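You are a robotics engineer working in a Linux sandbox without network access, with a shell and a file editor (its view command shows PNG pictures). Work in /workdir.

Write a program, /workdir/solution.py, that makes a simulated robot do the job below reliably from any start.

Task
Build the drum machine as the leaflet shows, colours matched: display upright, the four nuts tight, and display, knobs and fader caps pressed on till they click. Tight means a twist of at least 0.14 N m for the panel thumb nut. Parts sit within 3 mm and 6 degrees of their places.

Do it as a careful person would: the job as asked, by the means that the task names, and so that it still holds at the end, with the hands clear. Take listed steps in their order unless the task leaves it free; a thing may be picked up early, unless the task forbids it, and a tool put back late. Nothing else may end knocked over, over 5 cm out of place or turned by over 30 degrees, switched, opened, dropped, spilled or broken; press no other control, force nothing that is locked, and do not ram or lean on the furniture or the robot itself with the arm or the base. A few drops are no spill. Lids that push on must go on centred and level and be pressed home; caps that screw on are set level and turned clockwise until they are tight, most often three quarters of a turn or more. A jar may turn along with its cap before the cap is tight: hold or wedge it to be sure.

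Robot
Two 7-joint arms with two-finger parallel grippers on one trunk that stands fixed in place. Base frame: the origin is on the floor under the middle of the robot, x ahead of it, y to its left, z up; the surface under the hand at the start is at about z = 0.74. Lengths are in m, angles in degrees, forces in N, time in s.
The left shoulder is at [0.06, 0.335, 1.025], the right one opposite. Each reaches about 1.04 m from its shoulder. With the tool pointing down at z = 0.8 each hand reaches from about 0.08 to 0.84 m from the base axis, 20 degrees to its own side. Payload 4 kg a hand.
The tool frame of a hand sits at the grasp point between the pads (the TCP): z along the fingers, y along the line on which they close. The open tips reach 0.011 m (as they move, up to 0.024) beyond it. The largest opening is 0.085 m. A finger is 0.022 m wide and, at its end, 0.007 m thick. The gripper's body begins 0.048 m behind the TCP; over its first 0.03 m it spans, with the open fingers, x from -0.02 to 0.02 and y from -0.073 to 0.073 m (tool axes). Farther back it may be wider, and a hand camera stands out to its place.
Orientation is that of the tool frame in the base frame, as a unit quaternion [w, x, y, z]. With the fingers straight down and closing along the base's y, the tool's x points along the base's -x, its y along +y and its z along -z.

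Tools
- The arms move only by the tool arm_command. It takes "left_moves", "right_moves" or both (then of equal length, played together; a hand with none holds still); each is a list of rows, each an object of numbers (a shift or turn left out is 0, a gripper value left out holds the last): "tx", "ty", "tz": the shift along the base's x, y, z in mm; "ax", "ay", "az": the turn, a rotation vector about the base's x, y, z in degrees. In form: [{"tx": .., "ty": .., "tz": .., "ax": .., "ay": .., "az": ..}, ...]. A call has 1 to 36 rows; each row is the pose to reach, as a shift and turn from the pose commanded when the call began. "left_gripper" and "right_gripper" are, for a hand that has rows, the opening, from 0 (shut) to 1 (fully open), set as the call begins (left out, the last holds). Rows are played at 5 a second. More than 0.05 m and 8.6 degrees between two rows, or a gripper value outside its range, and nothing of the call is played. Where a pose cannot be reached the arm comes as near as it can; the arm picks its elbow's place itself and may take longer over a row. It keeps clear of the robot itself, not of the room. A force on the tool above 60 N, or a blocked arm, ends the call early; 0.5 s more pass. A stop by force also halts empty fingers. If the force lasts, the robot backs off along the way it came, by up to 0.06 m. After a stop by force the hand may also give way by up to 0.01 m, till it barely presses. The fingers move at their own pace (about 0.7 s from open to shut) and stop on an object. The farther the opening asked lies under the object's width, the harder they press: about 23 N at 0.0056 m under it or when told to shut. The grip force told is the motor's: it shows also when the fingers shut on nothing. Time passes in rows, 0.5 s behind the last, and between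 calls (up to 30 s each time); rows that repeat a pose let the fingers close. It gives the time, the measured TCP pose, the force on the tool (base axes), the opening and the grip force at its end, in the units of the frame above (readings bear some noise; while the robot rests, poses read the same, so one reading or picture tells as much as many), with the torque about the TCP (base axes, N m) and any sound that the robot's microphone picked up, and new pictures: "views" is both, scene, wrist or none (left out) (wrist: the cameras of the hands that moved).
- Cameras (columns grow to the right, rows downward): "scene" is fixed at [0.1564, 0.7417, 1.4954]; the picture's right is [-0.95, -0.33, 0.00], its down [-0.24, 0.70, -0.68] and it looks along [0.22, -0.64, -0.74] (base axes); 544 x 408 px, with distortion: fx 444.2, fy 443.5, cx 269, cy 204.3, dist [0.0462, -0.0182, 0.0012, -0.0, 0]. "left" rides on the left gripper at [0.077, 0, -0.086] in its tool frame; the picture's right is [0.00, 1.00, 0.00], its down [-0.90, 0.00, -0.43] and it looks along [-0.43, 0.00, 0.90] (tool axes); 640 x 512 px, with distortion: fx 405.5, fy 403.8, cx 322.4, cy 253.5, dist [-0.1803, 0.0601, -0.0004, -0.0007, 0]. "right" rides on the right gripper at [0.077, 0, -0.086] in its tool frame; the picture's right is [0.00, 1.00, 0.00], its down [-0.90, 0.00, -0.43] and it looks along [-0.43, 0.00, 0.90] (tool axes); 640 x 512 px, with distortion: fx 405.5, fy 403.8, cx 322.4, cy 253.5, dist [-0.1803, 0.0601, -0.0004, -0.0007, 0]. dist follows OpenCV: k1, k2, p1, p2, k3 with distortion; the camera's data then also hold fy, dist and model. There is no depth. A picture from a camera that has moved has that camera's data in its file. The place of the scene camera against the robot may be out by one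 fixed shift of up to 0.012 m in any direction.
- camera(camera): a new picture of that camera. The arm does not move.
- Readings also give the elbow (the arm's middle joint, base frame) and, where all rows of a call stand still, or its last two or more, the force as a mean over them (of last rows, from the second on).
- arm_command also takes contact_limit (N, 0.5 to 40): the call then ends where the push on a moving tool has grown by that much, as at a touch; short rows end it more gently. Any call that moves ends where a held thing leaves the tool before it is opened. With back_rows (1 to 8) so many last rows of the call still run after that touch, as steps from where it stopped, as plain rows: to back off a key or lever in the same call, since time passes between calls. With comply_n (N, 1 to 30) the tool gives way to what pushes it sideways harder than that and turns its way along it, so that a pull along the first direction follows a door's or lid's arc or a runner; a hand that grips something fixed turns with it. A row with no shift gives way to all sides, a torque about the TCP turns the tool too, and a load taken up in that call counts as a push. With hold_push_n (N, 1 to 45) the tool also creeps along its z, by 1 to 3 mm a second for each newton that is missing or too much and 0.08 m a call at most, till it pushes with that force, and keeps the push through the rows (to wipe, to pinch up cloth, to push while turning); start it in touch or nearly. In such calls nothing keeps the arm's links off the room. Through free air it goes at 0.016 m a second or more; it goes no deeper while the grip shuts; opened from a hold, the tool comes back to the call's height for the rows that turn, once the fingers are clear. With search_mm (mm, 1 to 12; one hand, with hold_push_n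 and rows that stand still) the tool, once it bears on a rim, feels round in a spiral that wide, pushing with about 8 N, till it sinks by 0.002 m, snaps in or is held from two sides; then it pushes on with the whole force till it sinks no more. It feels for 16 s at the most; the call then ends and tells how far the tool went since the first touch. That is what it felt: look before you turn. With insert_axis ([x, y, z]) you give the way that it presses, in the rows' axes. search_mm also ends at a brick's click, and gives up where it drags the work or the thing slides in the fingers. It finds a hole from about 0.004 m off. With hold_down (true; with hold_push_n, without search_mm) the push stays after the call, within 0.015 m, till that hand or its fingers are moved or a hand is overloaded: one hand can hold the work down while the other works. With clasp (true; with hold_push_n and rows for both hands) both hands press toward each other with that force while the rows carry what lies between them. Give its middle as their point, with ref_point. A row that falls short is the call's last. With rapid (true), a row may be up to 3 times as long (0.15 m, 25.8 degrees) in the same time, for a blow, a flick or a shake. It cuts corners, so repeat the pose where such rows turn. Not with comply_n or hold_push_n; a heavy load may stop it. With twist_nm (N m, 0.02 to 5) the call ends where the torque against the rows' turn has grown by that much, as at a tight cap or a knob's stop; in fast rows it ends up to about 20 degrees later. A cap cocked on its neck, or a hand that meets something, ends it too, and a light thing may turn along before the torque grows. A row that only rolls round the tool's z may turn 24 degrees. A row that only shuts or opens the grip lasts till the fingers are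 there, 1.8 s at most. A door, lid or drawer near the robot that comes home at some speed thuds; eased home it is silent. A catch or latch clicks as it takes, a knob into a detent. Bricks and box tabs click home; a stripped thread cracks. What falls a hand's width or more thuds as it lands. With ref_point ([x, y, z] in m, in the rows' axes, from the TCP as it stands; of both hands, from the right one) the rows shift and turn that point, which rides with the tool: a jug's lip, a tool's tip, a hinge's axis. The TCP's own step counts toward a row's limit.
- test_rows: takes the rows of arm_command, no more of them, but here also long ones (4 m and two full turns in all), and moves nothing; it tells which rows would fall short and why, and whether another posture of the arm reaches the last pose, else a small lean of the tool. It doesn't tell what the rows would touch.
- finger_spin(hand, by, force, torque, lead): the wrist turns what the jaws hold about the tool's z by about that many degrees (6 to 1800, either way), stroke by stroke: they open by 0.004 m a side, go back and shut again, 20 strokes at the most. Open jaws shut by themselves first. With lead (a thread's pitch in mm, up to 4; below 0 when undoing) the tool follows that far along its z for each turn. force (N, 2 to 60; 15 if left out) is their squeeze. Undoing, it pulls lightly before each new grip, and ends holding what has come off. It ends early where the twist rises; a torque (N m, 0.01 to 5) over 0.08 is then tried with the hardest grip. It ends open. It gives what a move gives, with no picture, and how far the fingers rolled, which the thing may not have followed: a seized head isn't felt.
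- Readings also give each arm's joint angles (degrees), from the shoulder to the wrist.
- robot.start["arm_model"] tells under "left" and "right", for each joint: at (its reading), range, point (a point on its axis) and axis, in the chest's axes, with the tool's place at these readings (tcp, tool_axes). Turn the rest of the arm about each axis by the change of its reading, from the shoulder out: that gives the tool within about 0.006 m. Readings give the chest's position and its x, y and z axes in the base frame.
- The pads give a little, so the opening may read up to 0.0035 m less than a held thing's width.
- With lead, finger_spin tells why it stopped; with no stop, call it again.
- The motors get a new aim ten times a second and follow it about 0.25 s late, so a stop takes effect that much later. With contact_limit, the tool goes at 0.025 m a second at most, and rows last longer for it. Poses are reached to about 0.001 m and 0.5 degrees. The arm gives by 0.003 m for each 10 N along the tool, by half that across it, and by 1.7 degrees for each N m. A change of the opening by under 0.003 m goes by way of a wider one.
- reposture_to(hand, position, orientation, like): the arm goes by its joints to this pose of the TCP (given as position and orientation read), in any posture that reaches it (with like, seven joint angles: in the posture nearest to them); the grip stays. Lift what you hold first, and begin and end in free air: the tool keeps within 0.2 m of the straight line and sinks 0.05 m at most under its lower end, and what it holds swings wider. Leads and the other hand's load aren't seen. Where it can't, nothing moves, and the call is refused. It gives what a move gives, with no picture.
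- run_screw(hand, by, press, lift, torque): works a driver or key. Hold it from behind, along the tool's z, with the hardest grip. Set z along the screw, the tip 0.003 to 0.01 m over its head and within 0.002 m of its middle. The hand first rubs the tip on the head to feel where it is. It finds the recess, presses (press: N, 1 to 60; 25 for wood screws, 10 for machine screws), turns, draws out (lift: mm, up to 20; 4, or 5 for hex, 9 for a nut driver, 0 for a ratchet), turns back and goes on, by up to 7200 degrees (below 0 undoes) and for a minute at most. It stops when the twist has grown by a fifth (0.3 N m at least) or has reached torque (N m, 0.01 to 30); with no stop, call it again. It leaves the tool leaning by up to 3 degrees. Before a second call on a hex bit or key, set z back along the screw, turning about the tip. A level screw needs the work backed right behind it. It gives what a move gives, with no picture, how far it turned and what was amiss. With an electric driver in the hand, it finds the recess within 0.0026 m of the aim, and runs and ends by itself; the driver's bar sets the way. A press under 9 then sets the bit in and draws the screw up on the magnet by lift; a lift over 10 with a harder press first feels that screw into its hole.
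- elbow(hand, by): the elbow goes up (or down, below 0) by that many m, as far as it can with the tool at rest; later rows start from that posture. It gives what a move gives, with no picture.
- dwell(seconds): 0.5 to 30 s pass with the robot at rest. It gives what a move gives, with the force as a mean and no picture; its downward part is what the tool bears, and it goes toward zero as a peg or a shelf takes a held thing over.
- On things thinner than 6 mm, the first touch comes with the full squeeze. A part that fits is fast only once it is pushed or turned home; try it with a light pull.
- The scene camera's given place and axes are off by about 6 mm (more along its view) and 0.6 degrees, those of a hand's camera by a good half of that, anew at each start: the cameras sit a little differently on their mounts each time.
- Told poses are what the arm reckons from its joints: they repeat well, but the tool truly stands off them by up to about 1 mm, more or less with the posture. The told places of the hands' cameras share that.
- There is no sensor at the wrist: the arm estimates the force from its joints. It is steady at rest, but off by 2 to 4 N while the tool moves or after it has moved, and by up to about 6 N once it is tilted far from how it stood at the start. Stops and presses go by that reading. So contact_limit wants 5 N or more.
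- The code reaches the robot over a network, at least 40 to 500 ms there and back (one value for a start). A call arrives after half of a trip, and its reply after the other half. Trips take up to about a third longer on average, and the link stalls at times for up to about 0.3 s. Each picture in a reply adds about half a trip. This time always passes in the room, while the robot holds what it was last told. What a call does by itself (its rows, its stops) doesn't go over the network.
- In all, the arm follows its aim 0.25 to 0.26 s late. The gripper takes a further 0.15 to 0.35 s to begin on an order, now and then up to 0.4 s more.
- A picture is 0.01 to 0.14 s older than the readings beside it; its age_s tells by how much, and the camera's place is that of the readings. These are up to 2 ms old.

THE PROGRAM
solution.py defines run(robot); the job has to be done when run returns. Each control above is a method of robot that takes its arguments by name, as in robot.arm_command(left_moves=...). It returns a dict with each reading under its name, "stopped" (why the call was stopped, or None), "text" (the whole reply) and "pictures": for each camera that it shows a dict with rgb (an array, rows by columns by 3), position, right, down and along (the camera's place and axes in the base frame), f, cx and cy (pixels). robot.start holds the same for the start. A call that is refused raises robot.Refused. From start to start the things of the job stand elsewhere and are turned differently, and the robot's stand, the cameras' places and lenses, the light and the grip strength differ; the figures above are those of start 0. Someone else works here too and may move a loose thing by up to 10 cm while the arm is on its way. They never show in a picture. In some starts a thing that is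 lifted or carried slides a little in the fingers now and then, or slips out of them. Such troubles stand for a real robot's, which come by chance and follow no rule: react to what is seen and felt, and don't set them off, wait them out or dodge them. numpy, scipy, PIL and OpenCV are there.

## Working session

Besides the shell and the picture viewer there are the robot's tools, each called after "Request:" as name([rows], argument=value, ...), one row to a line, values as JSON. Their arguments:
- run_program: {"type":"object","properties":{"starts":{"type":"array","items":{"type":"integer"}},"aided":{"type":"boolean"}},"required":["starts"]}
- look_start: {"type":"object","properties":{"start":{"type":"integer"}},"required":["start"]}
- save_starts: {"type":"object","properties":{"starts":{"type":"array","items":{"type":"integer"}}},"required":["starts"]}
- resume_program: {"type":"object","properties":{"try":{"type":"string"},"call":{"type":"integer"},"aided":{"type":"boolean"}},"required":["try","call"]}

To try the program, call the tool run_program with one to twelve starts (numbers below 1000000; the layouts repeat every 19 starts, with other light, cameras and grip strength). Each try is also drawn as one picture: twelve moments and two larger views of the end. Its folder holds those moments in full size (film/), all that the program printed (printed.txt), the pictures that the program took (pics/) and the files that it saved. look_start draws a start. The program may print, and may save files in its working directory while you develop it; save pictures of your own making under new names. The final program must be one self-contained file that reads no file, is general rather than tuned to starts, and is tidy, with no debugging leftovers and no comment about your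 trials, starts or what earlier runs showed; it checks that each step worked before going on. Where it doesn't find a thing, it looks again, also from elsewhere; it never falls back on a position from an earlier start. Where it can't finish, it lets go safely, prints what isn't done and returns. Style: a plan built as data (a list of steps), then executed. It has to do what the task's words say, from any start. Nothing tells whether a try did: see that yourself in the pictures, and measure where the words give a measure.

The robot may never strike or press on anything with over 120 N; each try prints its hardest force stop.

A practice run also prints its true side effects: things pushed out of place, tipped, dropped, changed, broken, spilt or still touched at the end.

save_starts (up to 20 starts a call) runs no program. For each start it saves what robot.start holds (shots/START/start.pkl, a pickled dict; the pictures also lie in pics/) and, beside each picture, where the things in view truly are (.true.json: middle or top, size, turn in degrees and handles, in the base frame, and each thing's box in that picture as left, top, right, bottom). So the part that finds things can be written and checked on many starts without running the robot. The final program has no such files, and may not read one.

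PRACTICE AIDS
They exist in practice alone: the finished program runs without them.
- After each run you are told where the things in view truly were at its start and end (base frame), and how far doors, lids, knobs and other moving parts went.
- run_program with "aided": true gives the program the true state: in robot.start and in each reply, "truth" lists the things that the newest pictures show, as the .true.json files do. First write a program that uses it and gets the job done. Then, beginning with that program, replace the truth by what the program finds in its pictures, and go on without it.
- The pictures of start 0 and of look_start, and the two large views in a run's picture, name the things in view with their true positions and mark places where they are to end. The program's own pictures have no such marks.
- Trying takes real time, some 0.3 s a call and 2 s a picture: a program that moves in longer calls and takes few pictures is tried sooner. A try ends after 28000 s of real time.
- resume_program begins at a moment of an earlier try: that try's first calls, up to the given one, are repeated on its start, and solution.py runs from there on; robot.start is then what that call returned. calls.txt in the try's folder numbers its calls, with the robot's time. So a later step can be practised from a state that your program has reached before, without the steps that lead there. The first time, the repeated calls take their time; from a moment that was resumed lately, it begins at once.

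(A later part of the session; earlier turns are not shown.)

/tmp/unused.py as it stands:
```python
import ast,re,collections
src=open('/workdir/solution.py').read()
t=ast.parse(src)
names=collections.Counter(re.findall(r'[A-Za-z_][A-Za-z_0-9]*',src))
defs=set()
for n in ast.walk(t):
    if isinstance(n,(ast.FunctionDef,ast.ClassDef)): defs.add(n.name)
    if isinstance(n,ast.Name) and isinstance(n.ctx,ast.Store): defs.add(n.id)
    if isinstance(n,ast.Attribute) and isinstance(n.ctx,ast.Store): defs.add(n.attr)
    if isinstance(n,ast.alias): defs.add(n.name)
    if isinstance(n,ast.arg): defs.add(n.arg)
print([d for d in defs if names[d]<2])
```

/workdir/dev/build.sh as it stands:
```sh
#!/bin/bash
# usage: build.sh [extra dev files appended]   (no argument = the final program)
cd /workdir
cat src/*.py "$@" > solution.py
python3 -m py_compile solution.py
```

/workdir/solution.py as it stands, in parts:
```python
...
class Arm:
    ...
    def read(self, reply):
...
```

Request:
run_program(starts=[128,120,124,115])

```text
start 128: the program ran to its end; ended at 147 s after 33 calls; force stops 0; side effects: none; picture: runs/045_start128/film.png
truly, at the start (base frame, m): drum machine case middle [0.53, 0.09, 0.769], turned -90.0 degrees; drum circuit board middle [0.55, 0.38, 0.776], turned -90.0 degrees; red drum pad middle [0.338, 0.268, 0.759], turned -141.0 degrees; orange drum pad middle [0.308, 0.462, 0.757], turned 167.0 degrees; yellow drum pad middle [0.28, 0.377, 0.75], turned 93.0 degrees; red drum pad middle [0.405, 0.268, 0.759], turned 165.0 degrees; orange drum pad middle [0.425, 0.484, 0.759], turned -120.0 degrees; yellow drum pad middle [0.318, 0.079, 0.759], turned -164.0 degrees; drum machine panel middle [0.547, -0.2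, 0.777], turned -90.0 degrees; tempo display middle [0.334, 0.384, 0.758], turned 75.0 degrees; panel thumb nut middle [0.305, 0.317, 0.748], turned 124.0 degrees; panel thumb nut middle [0.377, 0.374, 0.755], turned -39.0 degrees; panel thumb nut middle [0.306, 0.196, 0.749], turned 56.0 degrees; panel thumb nut middle [0.286, -0.197, 0.746], turned -57.0 degrees; red encoder knob middle [0.324, 0.008, 0.758], turned -126.0 degrees; yellow encoder knob middle [0.42, 0.153, 0.758], turned 80.0 degrees
truly, at the end (base frame, m): drum machine case middle [0.53, 0.09, 0.769], turned -90.0 degrees; drum circuit board middle [0.55, 0.38, 0.776], turned -90.0 degrees; red drum pad middle [0.338, 0.268, 0.759], turned -141.0 degrees; orange drum pad middle [0.308, 0.462, 0.757], turned 167.0 degrees; red drum pad middle [0.405, 0.268, 0.759], turned 165.0 degrees; orange drum pad middle [0.425, 0.484, 0.759], turned -120.0 degrees; yellow drum pad middle [0.318, 0.079, 0.759], turned -164.0 degrees; drum machine panel middle [0.547, -0.2, 0.777], turned -90.0 degrees; panel thumb nut middle [0.377, 0.374, 0.755], turned -39.0 degrees; panel thumb nut middle [0.286, -0.197, 0.746], turned -57.0 degrees; red encoder knob middle [0.324, 0.008, 0.758], turned -126.0 degrees; yellow encoder knob middle [0.42, 0.153, 0.758], turned 80.0 degrees; green encoder knob middle [0.318, -0.235, 0.758], turned 167.0 degrees; fader cap middle [0.29, -0.067, 0.747], turned -174.0 degrees; fader cap middle [0.368, -0.274, 0.756], turned 39.0 degrees; fader cap middle [0.275, 0.04, 0.747], turned 15.0 degrees
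survey k15@369,-277 g21@320,-237 y20@286,-199 k17@290,-68 r20@323,7 k12@280,39 y36@317,77 b17@304,145 y19@419,150 y17@306,195 r34@406,267 r34@338,267 y19@304,316 y18@377,373 y37@280,377 k22@338,378 r21@328,385 o38@308,461 o35@425,483
edge   k14@368,-275 g19@318,-236 y18@285,-198 k17@289,-67 r19@323,7 k13@275,39 y32@317,79 b17@305,147 y18@420,153 y19@305,196 r35@404,268 r33@338,268 y18@304,316 y17@377,374 y33@278,377 k23@334,380 o34@308,463 o33@424,483
Not done: make the case ready; fit the board; fit the rear red pad; fit the rear orange pad; fit the rear yellow pad; fit the front red pad; fit the front orange pad; fit the front yellow pad; fit the display; fit the panel; fit the rear left nut; fit the front left nut; fit the front right nut; fit the rear right nut; fit the red knob; fit the yellow knob; fit the green knob; fit the blue knob; fit the left fader cap; fit the middle fader cap; fit the right fader cap
time 147.0

start 120: the program ran to its end; ended at 185 s after 38 calls; force stops 0; side effects: none; picture: runs/045_start120/film.png
truly, at the start (base frame, m): drum machine case middle [0.48, -0.01, 0.769], turned -90.0 degrees; drum circuit board middle [0.5, 0.28, 0.776], turned -90.0 degrees; red drum pad middle [0.281, 0.136, 0.759], turned -74.0 degrees; orange drum pad middle [0.234, 0.273, 0.75], turned -94.0 degrees; yellow drum pad middle [0.302, 0.4, 0.759], turned 173.0 degrees; red drum pad middle [0.31, 0.197, 0.759], turned -87.0 degrees; orange drum pad middle [0.25, 0.404, 0.755], turned -82.0 degrees; yellow drum pad middle [0.258, 0.02, 0.757], turned -56.0 degrees; drum machine panel middle [0.497, -0.3, 0.777], turned -90.0 degrees; tempo display middle [0.366, 0.194, 0.758], turned -150.0 degrees; panel thumb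 nut middle [0.252, 0.332, 0.749], turned 89.0 degrees; panel thumb nut middle [0.22, -0.327, 0.746], turned 36.0 degrees; panel thumb nut middle [0.37, -0.054, 0.755], turned -94.0 degrees; panel thumb nut middle [0.245, -0.07, 0.746], turned 143.0 degrees; red encoder knob middle [0.268, -0.212, 0.758], turned 145.0 degrees; yellow encoder knob middle [0.311, -0.27, 0.758], turned 57.0 degrees
truly, at the end (base frame, m): drum machine case middle [0.48, -0.01, 0.769], turned -90.0 degrees; drum circuit board middle [0.5, 0.28, 0.776], turned -90.0 degrees; red drum pad middle [0.281, 0.136, 0.759], turned -74.0 degrees; orange drum pad middle [0.234, 0.273, 0.75], turned -94.0 degrees; yellow drum pad middle [0.302, 0.4, 0.759], turned 173.0 degrees; red drum pad middle [0.31, 0.197, 0.759], turned -87.0 degrees; orange drum pad middle [0.25, 0.404, 0.755], turned -82.0 degrees; yellow drum pad middle [0.258, 0.02, 0.757], turned -56.0 degrees; drum machine panel middle [0.497, -0.3, 0.777], turned -90.0 degrees; tempo display middle [0.366, 0.194, 0.758], turned -150.0 degrees; panel thumb nut middle [0.252, 0.332, 0.749], turned 89.0 degrees; panel thumb nut middle [0.22, -0.327, 0.746], turned 36.0 degrees; panel thumb nut middle [0.37, -0.054, 0.755], turned -94.0 degrees; panel thumb nut middle [0.245, -0.07, 0.746], turned 143.0 degrees; red encoder knob middle [0.268, -0.212, 0.758], turned 145.0 degrees; yellow encoder knob middle [0.311, -0.27, 0.758], turned 57.0 degrees
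survey g22@307,-359 y20@220,-328 y19@310,-271 k15@368,-258 k18@243,-246 r21@265,-214 k14@306,-163 k11@494,-147 b18@348,-131 y20@244,-70 y18@369,-54 y37@258,20 r37@279,136 k21@372,193 r17@362,193 k12@352,196 r33@310,197 o39@232,273 y15@250,333 y35@302,401 o36@251,404
edge   g19@308,-358 y18@219,-327 y17@311,-270 k15@368,-258 k17@245,-244 r18@267,-210 k18@307,-164 b17@348,-133 y19@244,-70 y19@370,-54 y33@259,20 r35@280,135 r19@370,187 r34@309,196 k22@362,199 o32@233,272 y15@251,330 y34@302,400 o34@251,404
Not done: make the case ready; fit the board; fit the rear red pad; fit the rear orange pad; fit the rear yellow pad; fit the front red pad; fit the front orange pad; fit the front yellow pad; fit the display; fit the panel; fit the rear left nut; fit the front left nut; fit the front right nut; fit the rear right nut; fit the red knob; fit the yellow knob; fit the green knob; fit the blue knob; fit the left fader cap; fit the middle fader cap; fit the right fader cap
time 184.7

start 124: the program ran to its end; ended at 162 s after 34 calls; force stops 0; side effects: none; picture: runs/045_start124/film.png
truly, at the start (base frame, m): drum machine case middle [0.68, -0.01, 0.769], turned -90.0 degrees; drum circuit board middle [0.7, 0.28, 0.776], turned -90.0 degrees; red drum pad middle [0.522, 0.179, 0.759], turned 115.0 degrees; orange drum pad middle [0.533, 0.115, 0.759], turned 111.0 degrees; yellow drum pad middle [0.452, 0.342, 0.756], turned -164.0 degrees; red drum pad middle [0.578, 0.356, 0.759], turned -4.0 degrees; orange drum pad middle [0.475, 0.275, 0.759], turned 91.0 degrees; yellow drum pad middle [0.479, 0.07, 0.759], turned -96.0 degrees; drum machine panel middle [0.697, -0.3, 0.777], turned -90.0 degrees; tempo display middle [0.453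, 0.177, 0.754], turned 168.0 degrees; panel thumb nut middle [0.793, 0.059, 0.755], turned -114.0 degrees; panel thumb nut middle [0.804, 0.014, 0.749], turned -112.0 degrees; panel thumb nut middle [0.444, -0.229, 0.746], turned 175.0 degrees; panel thumb nut middle [0.47, 0.02, 0.755], turned -115.0 degrees; red encoder knob middle [0.472, -0.352, 0.758], turned 59.0 degrees; yellow encoder knob middle [0.521, -0.15, 0.758], turned 50.0 degrees
truly, at the end (base frame, m): drum machine case middle [0.68, -0.01, 0.769], turned -90.0 degrees; drum circuit board middle [0.7, 0.28, 0.776], turned -90.0 degrees; red drum pad middle [0.522, 0.179, 0.759], turned 115.0 degrees; orange drum pad middle [0.533, 0.115, 0.759], turned 111.0 degrees; yellow drum pad middle [0.452, 0.342, 0.756], turned -164.0 degrees; red drum pad middle [0.578, 0.356, 0.759], turned -4.0 degrees; orange drum pad middle [0.475, 0.275, 0.759], turned 91.0 degrees; yellow drum pad middle [0.479, 0.07, 0.759], turned -96.0 degrees; drum machine panel middle [0.697, -0.3, 0.777], turned -90.0 degrees; tempo display middle [0.453, 0.177, 0.754], turned 168.0 degrees; panel thumb nut middle [0.793, 0.059, 0.755], turned -114.0 degrees; panel thumb nut middle [0.804, 0.014, 0.749], turned -112.0 degrees; panel thumb nut middle [0.444, -0.229, 0.746], turned 175.0 degrees; panel thumb nut middle [0.47, 0.02, 0.755], turned -115.0 degrees; red encoder knob middle [0.472, -0.352, 0.758], turned 59.0 degrees; yellow encoder knob middle [0.521, -0.15, 0.758], turned 50.0 degrees
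survey r20@472,-352 g21@423,-342 k14@485,-266 y19@445,-230 k17@431,-153 y19@521,-150 k17@482,-100 b18@538,-24 y15@804,13 y18@468,19 y18@795,58 y33@478,70 o34@533,114 k20@463,175 r24@447,178 r35@522,179 o33@475,275 y34@452,342 r32@578,357
edge   r18@472,-353 g20@423,-343 k15@485,-267 y18@445,-230 k16@432,-152 y18@522,-151 k15@481,-102 b18@538,-24 y15@469,21 y33@478,70 o32@532,117 r23@447,172 r33@521,179 k18@456,182 o31@474,275 y35@452,343 r34@577,356
Not done: make the case ready; fit the board; fit the rear red pad; fit the rear orange pad; fit the rear yellow pad; fit the front red pad; fit the front orange pad; fit the front yellow pad; fit the display; fit the panel; fit the rear left nut; fit the front left nut; fit the front right nut; fit the rear right nut; fit the red knob; fit the yellow knob; fit the green knob; fit the blue knob; fit the left fader cap; fit the middle fader cap; fit the right fader cap
time 161.6

start 115: the program ran to its end; ended at 161 s after 36 calls; force stops 0; side effects: none; picture: runs/045_start115/film.png
truly, at the start (base frame, m): drum machine case middle [0.48, -0.06, 0.769], turned -90.0 degrees; drum circuit board middle [0.5, 0.23, 0.776], turned -90.0 degrees; red drum pad middle [0.283, 0.348, 0.759], turned 1.0 degrees; orange drum pad middle [0.354, 0.024, 0.759], turned 155.0 degrees; yellow drum pad middle [0.276, -0.072, 0.759], turned 139.0 degrees; red drum pad middle [0.24, -0.009, 0.75], turned 74.0 degrees; orange drum pad middle [0.307, 0.205, 0.759], turned 157.0 degrees; yellow drum pad middle [0.255, 0.042, 0.756], turned -159.0 degrees; drum machine panel middle [0.497, -0.35, 0.777], turned -90.0 degrees; tempo display middle [0.245, 0.097, 0.751], turned 91.0 degrees; panel thumb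 nut middle [0.377, 0.15, 0.755], turned -21.0 degrees; panel thumb nut middle [0.339, -0.116, 0.755], turned -42.0 degrees; panel thumb nut middle [0.255, 0.188, 0.748], turned 16.0 degrees; panel thumb nut middle [0.608, -0.081, 0.749], turned 93.0 degrees; red encoder knob middle [0.229, -0.247, 0.749], turned -49.0 degrees; yellow encoder knob middle [0.378, -0.471, 0.758], turned -174.0 degrees
truly, at the end (base frame, m): drum machine case middle [0.48, -0.06, 0.769], turned -90.0 degrees; drum circuit board middle [0.5, 0.23, 0.776], turned -90.0 degrees; red drum pad middle [0.283, 0.348, 0.759], turned 1.0 degrees; orange drum pad middle [0.354, 0.024, 0.759], turned 155.0 degrees; yellow drum pad middle [0.276, -0.072, 0.759], turned 139.0 degrees; red drum pad middle [0.24, -0.009, 0.75], turned 74.0 degrees; orange drum pad middle [0.307, 0.205, 0.759], turned 157.0 degrees; yellow drum pad middle [0.255, 0.042, 0.756], turned -159.0 degrees; drum machine panel middle [0.497, -0.35, 0.777], turned -90.0 degrees; tempo display middle [0.245, 0.097, 0.751], turned 91.0 degrees; panel thumb nut middle [0.377, 0.15, 0.755], turned -21.0 degrees; panel thumb nut middle [0.339, -0.116, 0.755], turned -42.0 degrees; panel thumb nut middle [0.255, 0.188, 0.748], turned 16.0 degrees; panel thumb nut middle [0.608, -0.081, 0.749], turned 93.0 degrees; red encoder knob middle [0.229, -0.247, 0.749], turned -49.0 degrees; yellow encoder knob middle [0.378, -0.471, 0.758], turned -174.0 degrees
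survey y22@377,-473 k13@231,-370 g20@358,-266 r26@224,-249 k14@310,-194 k18@246,-132 b20@294,-126 y18@337,-117 y37@274,-73 r36@238,-11 o35@354,24 y39@254,42 k31@244,95 y17@376,150 y19@253,188 o35@307,206 r36@283,349
edge   y16@378,-469 k16@230,-368 g19@358,-265 r19@226,-247 k15@310,-192 k18@249,-131 b18@297,-126 y18@340,-116 y32@276,-72 r32@240,-10 o34@354,23 y35@256,43 k27@244,94 y17@375,150 y18@253,188 o33@305,206 r34@281,348
Not done: make the case ready; fit the board; fit the rear red pad; fit the rear orange pad; fit the rear yellow pad; fit the front red pad; fit the front orange pad; fit the front yellow pad; fit the display; fit the panel; fit the rear left nut; fit the front left nut; fit the front right nut; fit the rear right nut; fit the red knob; fit the yellow knob; fit the green knob; fit the blue knob; fit the left fader cap; fit the middle fader cap; fit the right fader cap
time 161.1
```

```bash
cd /workdir; dev/build.sh; python3 /tmp/unused.py; awk 'length>136' solution.py | head; wc -l solution.py; grep -n -i -E "trace|edgetest|debug|truth|open\(" solution.py | head -20; python3 -c "import ast;ast.parse(open('solution.py').read());print('ok')"; diff solution.py dev/final_candidate_3.py | head -120
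```

```text
['run', 'numpy']
2349 solution.py
ok
1111c1111
<     def __init__(self, bench, without=None, bold=False, decoys=()):
---
>     def __init__(self, bench, without=None, bold=False):
1119c1119
<             if part.kind is None and part is not without and part not in decoys:
---
>             if part.kind is None and part is not without:
1561,1565d1560
<     def search_edge(self):
<         """Looks from the sides at the table's near edge, where a dark part hardly shows against the floor behind it."""
<         for along in (0, -0.28, 0.28):
<             self.search_near(carry(self.bench.mat.pose, (along, -0.19, 0)))
< 
1625,1626c1620,1621
<         anew = [self.survey, self.take_stock, partial(self.reconsider, colour)]
<         for leeway, actions in ((1.3, []), (2.5, []), (2.5, [partial(self.search_near, goal)]), (6, anew), (6, [self.search_edge])):
---
>         looks = [], [], [partial(self.search_near, goal)], [self.survey, self.take_stock, partial(self.reconsider, colour)]
>         for leeway, actions in zip((1.3, 2.5, 2.5, 6.0), looks):
1762c1757
<     takes no heed of patches at which nothing was found, and tries again what has failed.
---
>     and tries again what has failed.
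1768,1769c1763
<         decoys = [part for part in rig.bench.parts if bold and rig.is_decoy(part)]
<         self.relief, self.rooms, self.visits = Relief(rig.bench, thing, bold, decoys), {}, {}
---
>         self.relief, self.rooms, self.visits = Relief(rig.bench, thing, bold), {}, {}
2239,2240c2233,2234
<         """Sees to it that board or panel lies all the way down on its posts. Its height then tells that of the case."""
<         thing, case, arm = seat.part, self.bench.large[CASE], self.rig.arms_for(seat.part.place)[0]
---
>         """Sees to it that board or panel lies all the way down on its posts."""
>         thing, arm = seat.part, self.rig.arms_for(seat.part.place)[0]
2242,2244c2236,2238
<             heights = carry(inverse(seat.pose(self.bench)) @ thing.pose, at_height(oblong(*thing.kind.size[:2] / MM), 0))[:, 2]
<             if heights.max() < 0.0026:
<                 thing.pose, case.pose = level(thing.pose), shift(z=heights.mean()) @ case.pose
---
>             corners = carry(inverse(seat.pose(self.bench)) @ thing.pose, at_height(oblong(*thing.kind.size[:2] / MM), 0))
>             if corners[:, 2].max() < 0.002:
>                 thing.pose = level(thing.pose)
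```

```bash
cd /workdir; cp solution.py dev/final_candidate_4.py; cp -r src dev/src_v046
```

```text
(no output)
```

Request:
run_program(starts=[134,136,139,141,142,143,144,145,146,147,151,161])

```text
start 134: the program ran to its end; ended at 1626 s after 496 calls; force stops 0; side effects: none; picture: runs/046_start134/film.png
truly, at the start (base frame, m): drum machine case middle [0.48, -0.06, 0.769], turned -90.0 degrees; drum circuit board middle [0.5, 0.23, 0.776], turned -90.0 degrees; red drum pad middle [0.283, 0.348, 0.759], turned 1.0 degrees; orange drum pad middle [0.354, 0.024, 0.759], turned 155.0 degrees; yellow drum pad middle [0.276, -0.072, 0.759], turned 139.0 degrees; red drum pad middle [0.24, -0.009, 0.75], turned 74.0 degrees; orange drum pad middle [0.307, 0.205, 0.759], turned 157.0 degrees; yellow drum pad middle [0.255, 0.042, 0.756], turned -159.0 degrees; drum machine panel middle [0.497, -0.35, 0.777], turned -90.0 degrees; tempo display middle [0.245, 0.097, 0.751], turned 91.0 degrees; panel thumb nut middle [0.377, 0.15, 0.755], turned -21.0 degrees; panel thumb nut middle [0.339, -0.116, 0.755], turned -42.0 degrees; panel thumb nut middle [0.255, 0.188, 0.748], turned 16.0 degrees; panel thumb nut middle [0.608, -0.081, 0.749], turned 93.0 degrees; red encoder knob middle [0.229, -0.247, 0.749], turned -49.0 degrees; yellow encoder knob middle [0.378, -0.471, 0.758], turned -174.0 degrees
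truly, at the end (base frame, m): drum machine case middle [0.479, -0.06, 0.769], turned -90.0 degrees; drum circuit board middle [0.478, -0.06, 0.776], turned -90.0 degrees; red drum pad middle [0.428, 0.012, 0.774], turned 0.0 degrees; orange drum pad middle [0.472, -0.032, 0.774], turned 180.0 degrees; yellow drum pad middle [0.429, -0.076, 0.774], turned 180.0 degrees; red drum pad middle [0.472, 0.012, 0.774], turned 91.0 degrees; orange drum pad middle [0.428, -0.032, 0.774], turned 90.0 degrees; yellow drum pad middle [0.473, -0.076, 0.774], turned 180.0 degrees; drum machine panel middle [0.478, -0.06, 0.791], turned -90.0 degrees; tempo display middle [0.524, -0.129, 0.772], turned -90.0 degrees; panel thumb nut middle [0.551, 0.052, 0.784], turned -91.0 degrees; panel thumb nut middle [0.407, 0.052, 0.784], turned -60.0 degrees; panel thumb nut middle [0.55, -0.172, 0.784], turned -79.0 degrees; panel thumb nut middle [0.406, -0.172, 0.784], turned -10.0 degrees; red encoder knob middle [0.524, 0.014, 0.788], turned -22.0 degrees; yellow encoder knob middle [0.524, -0.02, 0.788], turned -109.0 degrees
The drum machine is built.

start 136: the program ran to its end; ended at 2342 s after 621 calls; force stops 0; side effects: drums nut2 on the floor; picture: runs/046_start136/film.png
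truly, at the start (base frame, m): drum machine case middle [0.62, 0.004, 0.769], turned -95.0 degrees; drum circuit board middle [0.6, 0.28, 0.776], turned -90.0 degrees; red drum pad middle [0.419, 0.4, 0.759], turned -143.0 degrees; orange drum pad middle [0.345, 0.221, 0.755], turned 16.0 degrees; yellow drum pad middle [0.416, 0.128, 0.759], turned -7.0 degrees; red drum pad middle [0.395, -0.05, 0.759], turned -9.0 degrees; orange drum pad middle [0.437, 0.345, 0.759], turned -27.0 degrees; yellow drum pad middle [0.381, 0.299, 0.759], turned 5.0 degrees; drum machine panel middle [0.597, -0.3, 0.777], turned -90.0 degrees; tempo display middle [0.341, 0.107, 0.751], turned -79.0 degrees; panel thumb nut middle [0.343, 0.167, 0.746], turned 69.0 degrees; panel thumb nut middle [0.33, -0.084, 0.746], turned 32.0 degrees; panel thumb nut middle [0.339, 0.067, 0.746], turned 157.0 degrees; panel thumb nut middle [0.456, -0.055, 0.755], turned -75.0 degrees; red encoder knob middle [0.493, -0.146, 0.758], turned -170.0 degrees; yellow encoder knob middle [0.474, 0.048, 0.758], turned 116.0 degrees
truly, at the end (base frame, m): drum machine case middle [0.62, 0.005, 0.769], turned -95.0 degrees; drum circuit board middle [0.621, 0.004, 0.776], turned -95.0 degrees; red drum pad middle [0.577, 0.08, 0.774], turned 175.0 degrees; orange drum pad middle [0.574, 0.036, 0.774], turned -5.0 degrees; yellow drum pad middle [0.614, -0.012, 0.774], turned -5.0 degrees; red drum pad middle [0.621, 0.076, 0.774], turned -4.0 degrees; orange drum pad middle [0.618, 0.033, 0.774], turned -95.0 degrees; yellow drum pad middle [0.57, -0.008, 0.774], turned -5.0 degrees; drum machine panel middle [0.621, 0.005, 0.791], turned -95.0 degrees; tempo display middle [0.661, -0.068, 0.772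], turned -94.0 degrees; panel thumb nut middle [0.558, 0.122, 0.784], turned 64.0 degrees; panel thumb nut middle [0.701, 0.11, 0.784], turned 61.0 degrees; panel thumb nut middle [0.539, -0.101, 0.784], turned -108.0 degrees; red encoder knob middle [0.493, -0.146, 0.758], turned -170.0 degrees; yellow encoder knob middle [0.474, 0.048, 0.758], turned 116.0 degrees; green encoder knob middle [0.398, -0.254, 0.758], turned -109.0 degrees
fit the front left nut: what the hand held has slipped out
fit the rear right nut: no nut of that colour is in sight
fit the rear right nut: no nut of that colour is in sight
fit the rear right nut: no nut of that colour is in sight
fit the rear right nut: no nut of that colour is in sight
fit the rear right nut: no nut of that colour is in sight
fit the rear right nut: no nut of that colour is in sight
fit the rear right nut: no nut of that colour is in sight
fit the rear right nut: no nut of that colour is in sight
fit the rear right nut: no nut of that colour is in sight
fit the rear right nut: no nut of that colour is in sight
Not done: fit the rear right nut; fit the red knob; fit the yellow knob; fit the green knob; fit the blue knob; fit the left fader cap; fit the middle fader cap; fit the right fader cap

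start 139: the program ran to its end; ended at 1602 s after 493 calls; force stops 0; side effects: none; picture: runs/046_start139/film.png
truly, at the start (base frame, m): drum machine case middle [0.48, -0.01, 0.769], turned -90.0 degrees; drum circuit board middle [0.5, 0.28, 0.776], turned -90.0 degrees; red drum pad middle [0.281, 0.136, 0.759], turned -74.0 degrees; orange drum pad middle [0.234, 0.273, 0.75], turned -94.0 degrees; yellow drum pad middle [0.302, 0.4, 0.759], turned 173.0 degrees; red drum pad middle [0.31, 0.197, 0.759], turned -87.0 degrees; orange drum pad middle [0.25, 0.404, 0.755], turned -82.0 degrees; yellow drum pad middle [0.258, 0.02, 0.757], turned -56.0 degrees; drum machine panel middle [0.497, -0.3, 0.777], turned -90.0 degrees; tempo display middle [0.366, 0.194, 0.758], turned -150.0 degrees; panel thumb nut middle [0.252, 0.332, 0.749], turned 89.0 degrees; panel thumb nut middle [0.22, -0.327, 0.746], turned 36.0 degrees; panel thumb nut middle [0.37, -0.054, 0.755], turned -94.0 degrees; panel thumb nut middle [0.245, -0.07, 0.746], turned 143.0 degrees; red encoder knob middle [0.268, -0.212, 0.758], turned 145.0 degrees; yellow encoder knob middle [0.311, -0.27, 0.758], turned 57.0 degrees
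truly, at the end (base frame, m): drum machine case middle [0.48, -0.01, 0.769], turned -90.0 degrees; drum circuit board middle [0.481, -0.011, 0.776], turned -90.0 degrees; red drum pad middle [0.431, 0.061, 0.774], turned -91.0 degrees; orange drum pad middle [0.431, 0.017, 0.774], turned -90.0 degrees; yellow drum pad middle [0.475, -0.027, 0.774], turned 90.0 degrees; red drum pad middle [0.476, 0.061, 0.774], turned -90.0 degrees; orange drum pad middle [0.475, 0.017, 0.774], turned 179.0 degrees; yellow drum pad middle [0.43, -0.026, 0.774], turned 180.0 degrees; drum machine panel middle [0.481, -0.011, 0.791], turned -90.0 degrees; tempo display middle [0.526, -0.08, 0.772], turned -90.0 degrees; panel thumb nut middle [0.552, -0.123, 0.784], turned 175.0 degrees; panel thumb nut middle [0.408, -0.122, 0.784], turned 45.0 degrees; panel thumb nut middle [0.409, 0.102, 0.784], turned -118.0 degrees; panel thumb nut middle [0.553, 0.101, 0.784], turned 84.0 degrees; red encoder knob middle [0.527, 0.063, 0.788], turned 172.0 degrees; yellow encoder knob middle [0.527, 0.029, 0.788], turned 86.0 degrees
The drum machine is built.

start 141: the program ran to its end; ended at 1532 s after 489 calls; force stops 0; side effects: none; picture: runs/046_start141/film.png
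truly, at the start (base frame, m): drum machine case middle [0.591, 0.126, 0.769], turned 88.0 degrees; drum circuit board middle [0.6, 0.43, 0.776], turned -90.0 degrees; red drum pad middle [0.358, 0.317, 0.757], turned 101.0 degrees; orange drum pad middle [0.336, 0.466, 0.75], turned -173.0 degrees; yellow drum pad middle [0.359, 0.396, 0.758], turned -91.0 degrees; red drum pad middle [0.372, 0.239, 0.759], turned 141.0 degrees; orange drum pad middle [0.439, 0.524, 0.759], turned 110.0 degrees; yellow drum pad middle [0.388, 0.172, 0.759], turned -11.0 degrees; drum machine panel middle [0.597, -0.15, 0.777], turned -90.0 degrees; tempo display middle [0.452, 0.145, 0.758], turned 72.0 degrees; panel thumb nut middle [0.489, 0.422, 0.755], turned -32.0 degrees; panel thumb nut middle [0.407, 0.391, 0.755], turned 20.0 degrees; panel thumb nut middle [0.4, 0.087, 0.755], turned -149.0 degrees; panel thumb nut middle [0.334, -0.101, 0.746], turned -65.0 degrees; red encoder knob middle [0.439, 0.016, 0.758], turned 150.0 degrees; yellow encoder knob middle [0.403, -0.264, 0.758], turned 97.0 degrees
truly, at the end (base frame, m): drum machine case middle [0.589, 0.125, 0.769], turned 88.0 degrees; drum circuit board middle [0.589, 0.125, 0.776], turned 88.0 degrees; red drum pad middle [0.636, 0.051, 0.774], turned 88.0 degrees; orange drum pad middle [0.638, 0.094, 0.774], turned 178.0 degrees; yellow drum pad middle [0.639, 0.139, 0.774], turned -92.0 degrees; red drum pad middle [0.592, 0.052, 0.774], turned 178.0 degrees; orange drum pad middle [0.594, 0.096, 0.774], turned -2.0 degrees; yellow drum pad middle [0.596, 0.14, 0.774], turned -2.0 degrees; drum machine panel middle [0.589, 0.125, 0.791], turned 88.0 degrees; tempo display middle [0.545, 0.195,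 0.772], turned 88.0 degrees; panel thumb nut middle [0.657, 0.011, 0.784], turned -96.0 degrees; panel thumb nut middle [0.664, 0.235, 0.784], turned -6.0 degrees; panel thumb nut middle [0.52, 0.239, 0.784], turned -145.0 degrees; panel thumb nut middle [0.513, 0.016, 0.784], turned -77.0 degrees; red encoder knob middle [0.54, 0.052, 0.788], turned 146.0 degrees; yellow encoder knob middle [0.542, 0.086, 0.788], turned 130.0 degrees
fit the board: what the hand held has slipped out
fit the front orange pad: what the hand held has slipped out
The drum machine is built.

start 142: the program ran to its end; ended at 1386 s after 415 calls; force stops 0; side effects: none; picture: runs/046_start142/film.png
truly, at the start (base frame, m): drum machine case middle [0.608, 0.144, 0.769], turned -90.0 degrees; drum circuit board middle [0.629, 0.434, 0.776], turned -90.0 degrees; red drum pad middle [0.404, 0.296, 0.759], turned 24.0 degrees; orange drum pad middle [0.517, 0.574, 0.758], turned 160.0 degrees; yellow drum pad middle [0.426, 0.544, 0.759], turned 129.0 degrees; red drum pad middle [0.397, 0.483, 0.759], turned 146.0 degrees; orange drum pad middle [0.336, 0.327, 0.75], turned 177.0 degrees; yellow drum pad middle [0.348, 0.048, 0.75], turned 69.0 degrees; drum machine panel middle [0.624, -0.146, 0.777], turned -90.0 degrees; tempo display middle [0.398, 0.114, 0.758], turned -171.0 degrees; panel thumb nut middle [0.355, 0.227, 0.746], turned 79.0 degrees; panel thumb nut middle [0.505, 0.435, 0.755], turned -100.0 degrees; panel thumb nut middle [0.417, 0.404, 0.755], turned 180.0 degrees; panel thumb nut middle [0.352, -0.114, 0.746], turned -47.0 degrees; red encoder knob middle [0.467, -0.188, 0.758], turned 38.0 degrees; yellow encoder knob middle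 [0.467, 0.014, 0.758], turned -172.0 degrees
truly, at the end (base frame, m): drum machine case middle [0.609, 0.142, 0.769], turned -90.0 degrees; drum circuit board middle [0.609, 0.142, 0.776], turned -90.0 degrees; red drum pad middle [0.604, 0.214, 0.774], turned 0.0 degrees; orange drum pad middle [0.604, 0.17, 0.774], turned 90.0 degrees; yellow drum pad middle [0.604, 0.125, 0.774], turned 90.0 degrees; red drum pad middle [0.56, 0.213, 0.774], turned 90.0 degrees; orange drum pad middle [0.56, 0.17, 0.774], turned -180.0 degrees; yellow drum pad middle [0.56, 0.126, 0.774], turned 90.0 degrees; drum machine panel middle [0.609, 0.142, 0.791], turned -90.0 degrees; tempo display middle [0.656, 0.073, 0.772], turned -90.0 degrees; panel thumb nut middle [0.537, 0.254, 0.784], turned 72.0 degrees; panel thumb nut middle [0.681, 0.031, 0.784], turned -167.0 degrees; panel thumb nut middle [0.681, 0.255, 0.784], turned 123.0 degrees; panel thumb nut middle [0.537, 0.03, 0.784], turned -47.0 degrees; red encoder knob middle [0.655, 0.216, 0.788], turned 73.0 degrees; yellow encoder knob middle [0.655, 0.182, 0.788], turned -130.0 degrees
fit the rear left nut: the grip did not take
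The drum machine is built.

start 143: the program ran to its end; ended at 2080 s after 575 calls; force stops 0; side effects: none; picture: runs/046_start143/film.png
truly, at the start (base frame, m): drum machine case middle [0.68, -0.01, 0.769], turned -90.0 degrees; drum circuit board middle [0.7, 0.28, 0.776], turned -90.0 degrees; red drum pad middle [0.522, 0.179, 0.759], turned 115.0 degrees; orange drum pad middle [0.533, 0.115, 0.759], turned 111.0 degrees; yellow drum pad middle [0.452, 0.342, 0.756], turned -164.0 degrees; red drum pad middle [0.578, 0.356, 0.759], turned -4.0 degrees; orange drum pad middle [0.475, 0.275, 0.759], turned 91.0 degrees; yellow drum pad middle [0.479, 0.07, 0.759], turned -96.0 degrees; drum machine panel middle [0.697, -0.3, 0.777], turned -90.0 degrees; tempo display middle [0.453, 0.177, 0.754], turned 168.0 degrees; panel thumb nut middle [0.793, 0.059, 0.755], turned -114.0 degrees; panel thumb nut middle [0.804, 0.014, 0.749], turned -112.0 degrees; panel thumb nut middle [0.444, -0.229, 0.746], turned 175.0 degrees; panel thumb nut middle [0.47, 0.02, 0.755], turned -115.0 degrees; red encoder knob middle [0.472, -0.352, 0.758], turned 59.0 degrees; yellow encoder knob middle [0.521, -0.15, 0.758], turned 50.0 degrees
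truly, at the end (base frame, m): drum machine case middle [0.642, -0.011, 0.769], turned -90.0 degrees; drum circuit board middle [0.642, -0.011, 0.776], turned -90.0 degrees; red drum pad middle [0.593, 0.062, 0.774], turned 90.0 degrees; orange drum pad middle [0.637, 0.017, 0.774], turned 90.0 degrees; yellow drum pad middle [0.593, -0.026, 0.774], turned 90.0 degrees; red drum pad middle [0.637, 0.062, 0.774], turned 0.0 degrees; orange drum pad middle [0.593, 0.018, 0.774], turned 90.0 degrees; yellow drum pad middle [0.637, -0.026, 0.774], turned -90.0 degrees; drum machine panel middle [0.642, -0.011, 0.791], turned -90.0 degrees; tempo display middle [0.688, -0.08, 0.772], turned -91.0 degrees; panel thumb nut middle [0.715, 0.1, 0.784], turned -150.0 degrees; panel thumb nut middle [0.713, -0.123, 0.784], turned 83.0 degrees; panel thumb nut middle [0.569, -0.122, 0.784], turned 152.0 degrees; panel thumb nut middle [0.571, 0.102, 0.784], turned -115.0 degrees; red encoder knob middle [0.689, 0.063, 0.788], turned 111.0 degrees; yellow encoder knob middle [0.689, 0.029, 0.788], turned 51.0 degrees
The drum machine is built.

start 144: the program ran to its end; ended at 1640 s after 508 calls; force stops 0; side effects: none; picture: runs/046_start144/film.png
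truly, at the start (base frame, m): drum machine case middle [0.5, -0.014, 0.769], turned -89.0 degrees; drum circuit board middle [0.515, 0.276, 0.776], turned -89.0 degrees; red drum pad middle [0.348, 0.179, 0.759], turned -108.0 degrees; orange drum pad middle [0.329, 0.295, 0.759], turned -93.0 degrees; yellow drum pad middle [0.308, 0.406, 0.759], turned -154.0 degrees; red drum pad middle [0.248, 0.049, 0.75], turned -84.0 degrees; orange drum pad middle [0.4, 0.416, 0.758], turned -177.0 degrees; yellow drum pad middle [0.245, 0.278, 0.75], turned 148.0 degrees; drum machine panel middle [0.522, -0.304, 0.777], turned -89.0 degrees; tempo display middle [0.307, 0.116, 0.758], turned 117.0 degrees; panel thumb nut middle [0.304, -0.019, 0.755], turned -107.0 degrees; panel thumb nut middle [0.368, -0.354, 0.755], turned -9.0 degrees; panel thumb nut middle [0.312, -0.08, 0.755], turned 18.0 degrees; panel thumb nut middle [0.234, -0.186, 0.746], turned 18.0 degrees; red encoder knob middle [0.32, -0.278, 0.758], turned 124.0 degrees; yellow encoder knob middle [0.358, 0.0, 0.758], turned -70.0 degrees
truly, at the end (base frame, m): drum machine case middle [0.5, -0.014, 0.769], turned -89.0 degrees; drum circuit board middle [0.5, -0.015, 0.776], turned -89.0 degrees; red drum pad middle [0.492, 0.058, 0.774], turned -88.0 degrees; orange drum pad middle [0.493, 0.013, 0.774], turned -88.0 degrees; yellow drum pad middle [0.45, -0.032, 0.774], turned -179.0 degrees; red drum pad middle [0.448, 0.056, 0.774], turned -88.0 degrees; orange drum pad middle [0.449, 0.012, 0.774], turned 91.0 degrees; yellow drum pad middle [0.494, -0.031, 0.774], turned 91.0 degrees; drum machine panel middle [0.5, -0.015, 0.791], turned -88.0 degrees; tempo display middle [0.548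, -0.082, 0.772], turned -88.0 degrees; panel thumb nut middle [0.569, 0.099, 0.784], turned -130.0 degrees; panel thumb nut middle [0.575, -0.125, 0.784], turned 2.0 degrees; panel thumb nut middle [0.425, 0.096, 0.784], turned -6.0 degrees; panel thumb nut middle [0.431, -0.128, 0.784], turned 16.0 degrees; green encoder knob middle [0.546, -0.007, 0.788], turned 79.0 degrees; blue encoder knob middle [0.547, -0.041, 0.788], turned 159.0 degrees
fit the rear yellow pad: what the hand held has slipped out
fit the front red pad: what the hand held has slipped out
fit the rear left nut: the nut has slid in the fingers
The drum machine is built.

start 145: the program ran to its end; ended at 1448 s after 433 calls; force stops 0; side effects: none; picture: runs/046_start145/film.png
truly, at the start (base frame, m): drum machine case middle [0.642, 0.155, 0.769], turned -89.0 degrees; drum circuit board middle [0.656, 0.445, 0.776], turned -89.0 degrees; red drum pad middle [0.495, 0.544, 0.759], turned -69.0 degrees; orange drum pad middle [0.442, 0.201, 0.759], turned -143.0 degrees; yellow drum pad middle [0.41, 0.5, 0.756], turned -6.0 degrees; red drum pad middle [0.437, 0.399, 0.759], turned -55.0 degrees; orange drum pad middle [0.41, 0.566, 0.757], turned -56.0 degrees; yellow drum pad middle [0.534, 0.492, 0.759], turned 98.0 degrees; drum machine panel middle [0.665, -0.135, 0.777], turned -89.0 degrees; tempo display middle [0.394, 0.102, 0.749], turned -85.0 degrees; panel thumb nut middle [0.443, -0.07, 0.755], turned -67.0 degrees; panel thumb nut middle [0.38, -0.011, 0.746], turned 145.0 degrees; panel thumb nut middle [0.454, 0.077, 0.755], turned -154.0 degrees; panel thumb nut middle [0.389, 0.253, 0.746], turned 81.0 degrees; red encoder knob middle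 [0.438, -0.216, 0.758], turned 149.0 degrees; yellow encoder knob middle [0.52, 0.038, 0.758], turned -115.0 degrees
truly, at the end (base frame, m): drum machine case middle [0.624, 0.155, 0.769], turned -88.0 degrees; drum circuit board middle [0.625, 0.155, 0.776], turned -88.0 degrees; red drum pad middle [0.617, 0.227, 0.774], turned -88.0 degrees; orange drum pad middle [0.619, 0.183, 0.774], turned -178.0 degrees; yellow drum pad middle [0.576, 0.137, 0.774], turned -88.0 degrees; red drum pad middle [0.573, 0.225, 0.774], turned -88.0 degrees; orange drum pad middle [0.574, 0.182, 0.774], turned -178.0 degrees; yellow drum pad middle [0.62, 0.139, 0.774], turned 92.0 degrees; drum machine panel middle [0.625, 0.155, 0.791], turned -88.0 degrees; tempo display middle [0.673, 0.087, 0.772], turned -88.0 degrees; panel thumb nut middle [0.549, 0.265, 0.784], turned -73.0 degrees; panel thumb nut middle [0.556, 0.041, 0.784], turned 123.0 degrees; panel thumb nut middle [0.7, 0.045, 0.784], turned -172.0 degrees; panel thumb nut middle [0.693, 0.269, 0.784], turned 78.0 degrees; red encoder knob middle [0.669, 0.23, 0.788], turned -162.0 degrees; yellow encoder knob middle [0.67, 0.196, 0.788], turned -111.0 degrees
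The drum machine is built.

start 146: the program ran to its end; ended at 1290 s after 413 calls; force stops 0; side effects: none; picture: runs/046_start146/film.png
truly, at the start (base frame, m): drum machine case middle [0.58, -0.01, 0.769], turned -90.0 degrees; drum circuit board middle [0.6, 0.28, 0.776], turned -90.0 degrees; red drum pad middle [0.437, 0.078, 0.759], turned -100.0 degrees; orange drum pad middle [0.38, 0.125, 0.759], turned 42.0 degrees; yellow drum pad middle [0.442, 0.324, 0.759], turned -43.0 degrees; red drum pad middle [0.382, 0.203, 0.759], turned -26.0 degrees; orange drum pad middle [0.438, 0.381, 0.759], turned 163.0 degrees; yellow drum pad middle [0.41, 0.261, 0.759], turned -99.0 degrees; drum machine panel middle [0.597, -0.3, 0.777], turned -90.0 degrees; tempo display middle [0.353, 0.302, 0.754], turned -61.0 degrees; panel thumb nut middle [0.338, -0.033, 0.746], turned -104.0 degrees; panel thumb nut middle [0.328, 0.049, 0.746], turned 159.0 degrees; panel thumb nut middle [0.406, -0.337, 0.755], turned -97.0 degrees; panel thumb nut middle [0.483, -0.416, 0.755], turned 92.0 degrees; red encoder knob middle [0.439, -0.108, 0.758], turned 39.0 degrees; yellow encoder knob middle [0.392, -0.139, 0.758], turned -60.0 degrees
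truly, at the end (base frame, m): drum machine case middle [0.582, -0.008, 0.769], turned -90.0 degrees; drum circuit board middle [0.582, -0.007, 0.776], turned -90.0 degrees; red drum pad middle [0.576, 0.064, 0.774], turned -90.0 degrees; orange drum pad middle [0.576, 0.021, 0.774], turned 90.0 degrees; red drum pad middle [0.532, 0.065, 0.774], turned 0.0 degrees; orange drum pad middle [0.532, 0.021, 0.774], turned 90.0 degrees; drum machine panel middle [0.582, -0.008, 0.791], turned -90.0 degrees; panel thumb nut middle [0.654, 0.104, 0.784], turned -101.0 degrees; panel thumb nut middle [0.51, 0.104, 0.784], turned 157.0 degrees; red encoder knob middle [0.628, 0.066, 0.788], turned 34.0 degrees; yellow encoder knob middle [0.628, 0.032, 0.788], turned -88.0 degrees; fader cap middle [0.542, -0.054, 0.786], turned -90.0 degrees; purple patch plug middle [0.629, 0.629, 0.745], turned 53.0 degrees
The drum machine is built.

start 147: the program ran to its end; ended at 1527 s after 483 calls; force stops 0; side effects: none; picture: runs/046_start147/film.png
truly, at the start (base frame, m): drum machine case middle [0.53, 0.09, 0.769], turned -90.0 degrees; drum circuit board middle [0.55, 0.38, 0.776], turned -90.0 degrees; red drum pad middle [0.338, 0.268, 0.759], turned -141.0 degrees; orange drum pad middle [0.308, 0.462, 0.757], turned 167.0 degrees; yellow drum pad middle [0.28, 0.377, 0.75], turned 93.0 degrees; red drum pad middle [0.405, 0.268, 0.759], turned 165.0 degrees; orange drum pad middle [0.425, 0.484, 0.759], turned -120.0 degrees; yellow drum pad middle [0.318, 0.079, 0.759], turned -164.0 degrees; drum machine panel middle [0.547, -0.2, 0.777], turned -90.0 degrees; tempo display middle [0.334, 0.384, 0.758], turned 75.0 degrees;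 panel thumb nut middle [0.305, 0.317, 0.748], turned 124.0 degrees; panel thumb nut middle [0.377, 0.374, 0.755], turned -39.0 degrees; panel thumb nut middle [0.306, 0.196, 0.749], turned 56.0 degrees; panel thumb nut middle [0.286, -0.197, 0.746], turned -57.0 degrees; red encoder knob middle [0.324, 0.008, 0.758], turned -126.0 degrees; yellow encoder knob middle [0.42, 0.153, 0.758], turned 80.0 degrees
truly, at the end (base frame, m): drum machine case middle [0.529, 0.091, 0.769], turned -89.0 degrees; drum circuit board middle [0.53, 0.091, 0.776], turned -89.0 degrees; red drum pad middle [0.523, 0.163, 0.774], turned -180.0 degrees; orange drum pad middle [0.479, 0.118, 0.774], turned 90.0 degrees; yellow drum pad middle [0.48, 0.074, 0.774], turned 0.0 degrees; red drum pad middle [0.479, 0.162, 0.774], turned 180.0 degrees; orange drum pad middle [0.523, 0.119, 0.774], turned -180.0 degrees; yellow drum pad middle [0.524, 0.074, 0.774], turned -90.0 degrees; drum machine panel middle [0.529, 0.091, 0.791], turned -89.0 degrees; tempo display middle [0.576, 0.022, 0.773], turned -90.0 degrees; panel thumb nut middle [0.459, -0.022, 0.784], turned 7.0 degrees; panel thumb nut middle [0.603, -0.021, 0.784], turned -101.0 degrees; panel thumb nut middle [0.456, 0.202, 0.784], turned -53.0 degrees; panel thumb nut middle [0.6, 0.203, 0.784], turned -25.0 degrees; red encoder knob middle [0.575, 0.165, 0.788], turned -83.0 degrees; yellow encoder knob middle [0.575, 0.131, 0.788], turned 48.0 degrees
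The drum machine is built.

start 151: the program ran to its end; ended at 1627 s after 475 calls; force stops 0; side effects: none; picture: runs/046_start151/film.png
truly, at the start (base frame, m): drum machine case middle [0.633, 0.038, 0.769], turned -90.0 degrees; drum circuit board middle [0.654, 0.328, 0.776], turned -90.0 degrees; red drum pad middle [0.504, 0.435, 0.759], turned -117.0 degrees; orange drum pad middle [0.464, 0.215, 0.759], turned -67.0 degrees; yellow drum pad middle [0.41, -0.021, 0.757], turned 146.0 degrees; red drum pad middle [0.441, 0.161, 0.759], turned 179.0 degrees; orange drum pad middle [0.441, 0.471, 0.757], turned 178.0 degrees; yellow drum pad middle [0.403, 0.297, 0.755], turned 10.0 degrees; drum machine panel middle [0.649, -0.252, 0.777], turned -90.0 degrees; tempo display middle [0.419, 0.098, 0.758], turned -61.0 degrees; panel thumb nut middle [0.513, 0.082, 0.755], turned -173.0 degrees; panel thumb nut middle [0.379, -0.09, 0.746], turned -142.0 degrees; panel thumb nut middle [0.525, 0.291, 0.755], turned 50.0 degrees; panel thumb nut middle [0.465, -0.27, 0.755], turned -129.0 degrees; red encoder knob middle [0.521, -0.331, 0.758], turned 30.0 degrees; yellow encoder knob middle [0.462, -0.098, 0.758], turned 114.0 degrees
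truly, at the end (base frame, m): drum machine case middle [0.632, 0.039, 0.769], turned -90.0 degrees; drum circuit board middle [0.631, 0.039, 0.776], turned -90.0 degrees; red drum pad middle [0.626, 0.111, 0.774], turned 179.0 degrees; orange drum pad middle [0.626, 0.067, 0.774], turned -90.0 degrees; yellow drum pad middle [0.626, 0.023, 0.774], turned 180.0 degrees; red drum pad middle [0.582, 0.111, 0.774], turned 180.0 degrees; orange drum pad middle [0.581, 0.067, 0.774], turned 179.0 degrees; yellow drum pad middle [0.581, 0.023, 0.774], turned -1.0 degrees; drum machine panel middle [0.631, 0.039, 0.791], turned -90.0 degrees; tempo display middle [0.677, -0.03, 0.772], turned -91.0 degrees; panel thumb nut middle [0.704, 0.151, 0.784], turned -172.0 degrees; panel thumb nut middle [0.56, 0.151, 0.784], turned -134.0 degrees; panel thumb nut middle [0.703, -0.073, 0.784], turned -26.0 degrees; panel thumb nut middle [0.559, -0.073, 0.784], turned -125.0 degrees; red encoder knob middle [0.678, 0.113, 0.788], turned 74.0 degrees; yellow encoder knob middle [0.677, 0.079, 0.788], turned 147.0 degrees
The drum machine is built.

start 161: the program ran to its end; ended at 1591 s after 442 calls; force stops 0; side effects: none; picture: runs/046_start161/film.png
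truly, at the start (base frame, m): drum machine case middle [0.608, 0.144, 0.769], turned -90.0 degrees; drum circuit board middle [0.629, 0.434, 0.776], turned -90.0 degrees; red drum pad middle [0.403, 0.296, 0.759], turned 24.0 degrees; orange drum pad middle [0.517, 0.574, 0.758], turned 160.0 degrees; yellow drum pad middle [0.426, 0.544, 0.759], turned 129.0 degrees; red drum pad middle [0.397, 0.483, 0.759], turned 146.0 degrees; orange drum pad middle [0.336, 0.327, 0.75], turned 177.0 degrees; yellow drum pad middle [0.348, 0.048, 0.75], turned 69.0 degrees; drum machine panel middle [0.624, -0.146, 0.777], turned -90.0 degrees; tempo display middle [0.398, 0.114, 0.758], turned -171.0 degrees; panel thumb nut middle [0.355, 0.227, 0.746], turned 79.0 degrees; panel thumb nut middle [0.505, 0.435, 0.755], turned -100.0 degrees; panel thumb nut middle [0.417, 0.404, 0.755], turned 180.0 degrees; panel thumb nut middle [0.352, -0.114, 0.746], turned -47.0 degrees; red encoder knob middle [0.467, -0.188, 0.758], turned 38.0 degrees; yellow encoder knob middle [0.467, 0.014, 0.758], turned -172.0 degrees
truly, at the end (base frame, m): drum machine case middle [0.608, 0.143, 0.769], turned -90.0 degrees; drum circuit board middle [0.609, 0.142, 0.776], turned -90.0 degrees; orange drum pad middle [0.603, 0.17, 0.774], turned 90.0 degrees; yellow drum pad middle [0.603, 0.126, 0.774], turned 0.0 degrees; orange drum pad middle [0.559, 0.17, 0.774], turned 180.0 degrees; yellow drum pad middle [0.559, 0.126, 0.774], turned 89.0 degrees; drum machine panel middle [0.609, 0.142, 0.791], turned -90.0 degrees; tempo display middle [0.655, 0.073, 0.772], turned -91.0 degrees; panel thumb nut middle [0.68, 0.031, 0.784], turned 117.0 degrees; panel thumb nut middle [0.536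, 0.031, 0.784], turned -57.0 degrees; green encoder knob middle [0.655, 0.148, 0.788], turned -75.0 degrees; blue encoder knob middle [0.655, 0.114, 0.788], turned -20.0 degrees; fader cap middle [0.581, 0.053, 0.786], turned -90.0 degrees; fader cap middle [0.597, 0.074, 0.786], turned -90.0 degrees; fader cap middle [0.569, 0.095, 0.786], turned -89.0 degrees
The drum machine is built.
```

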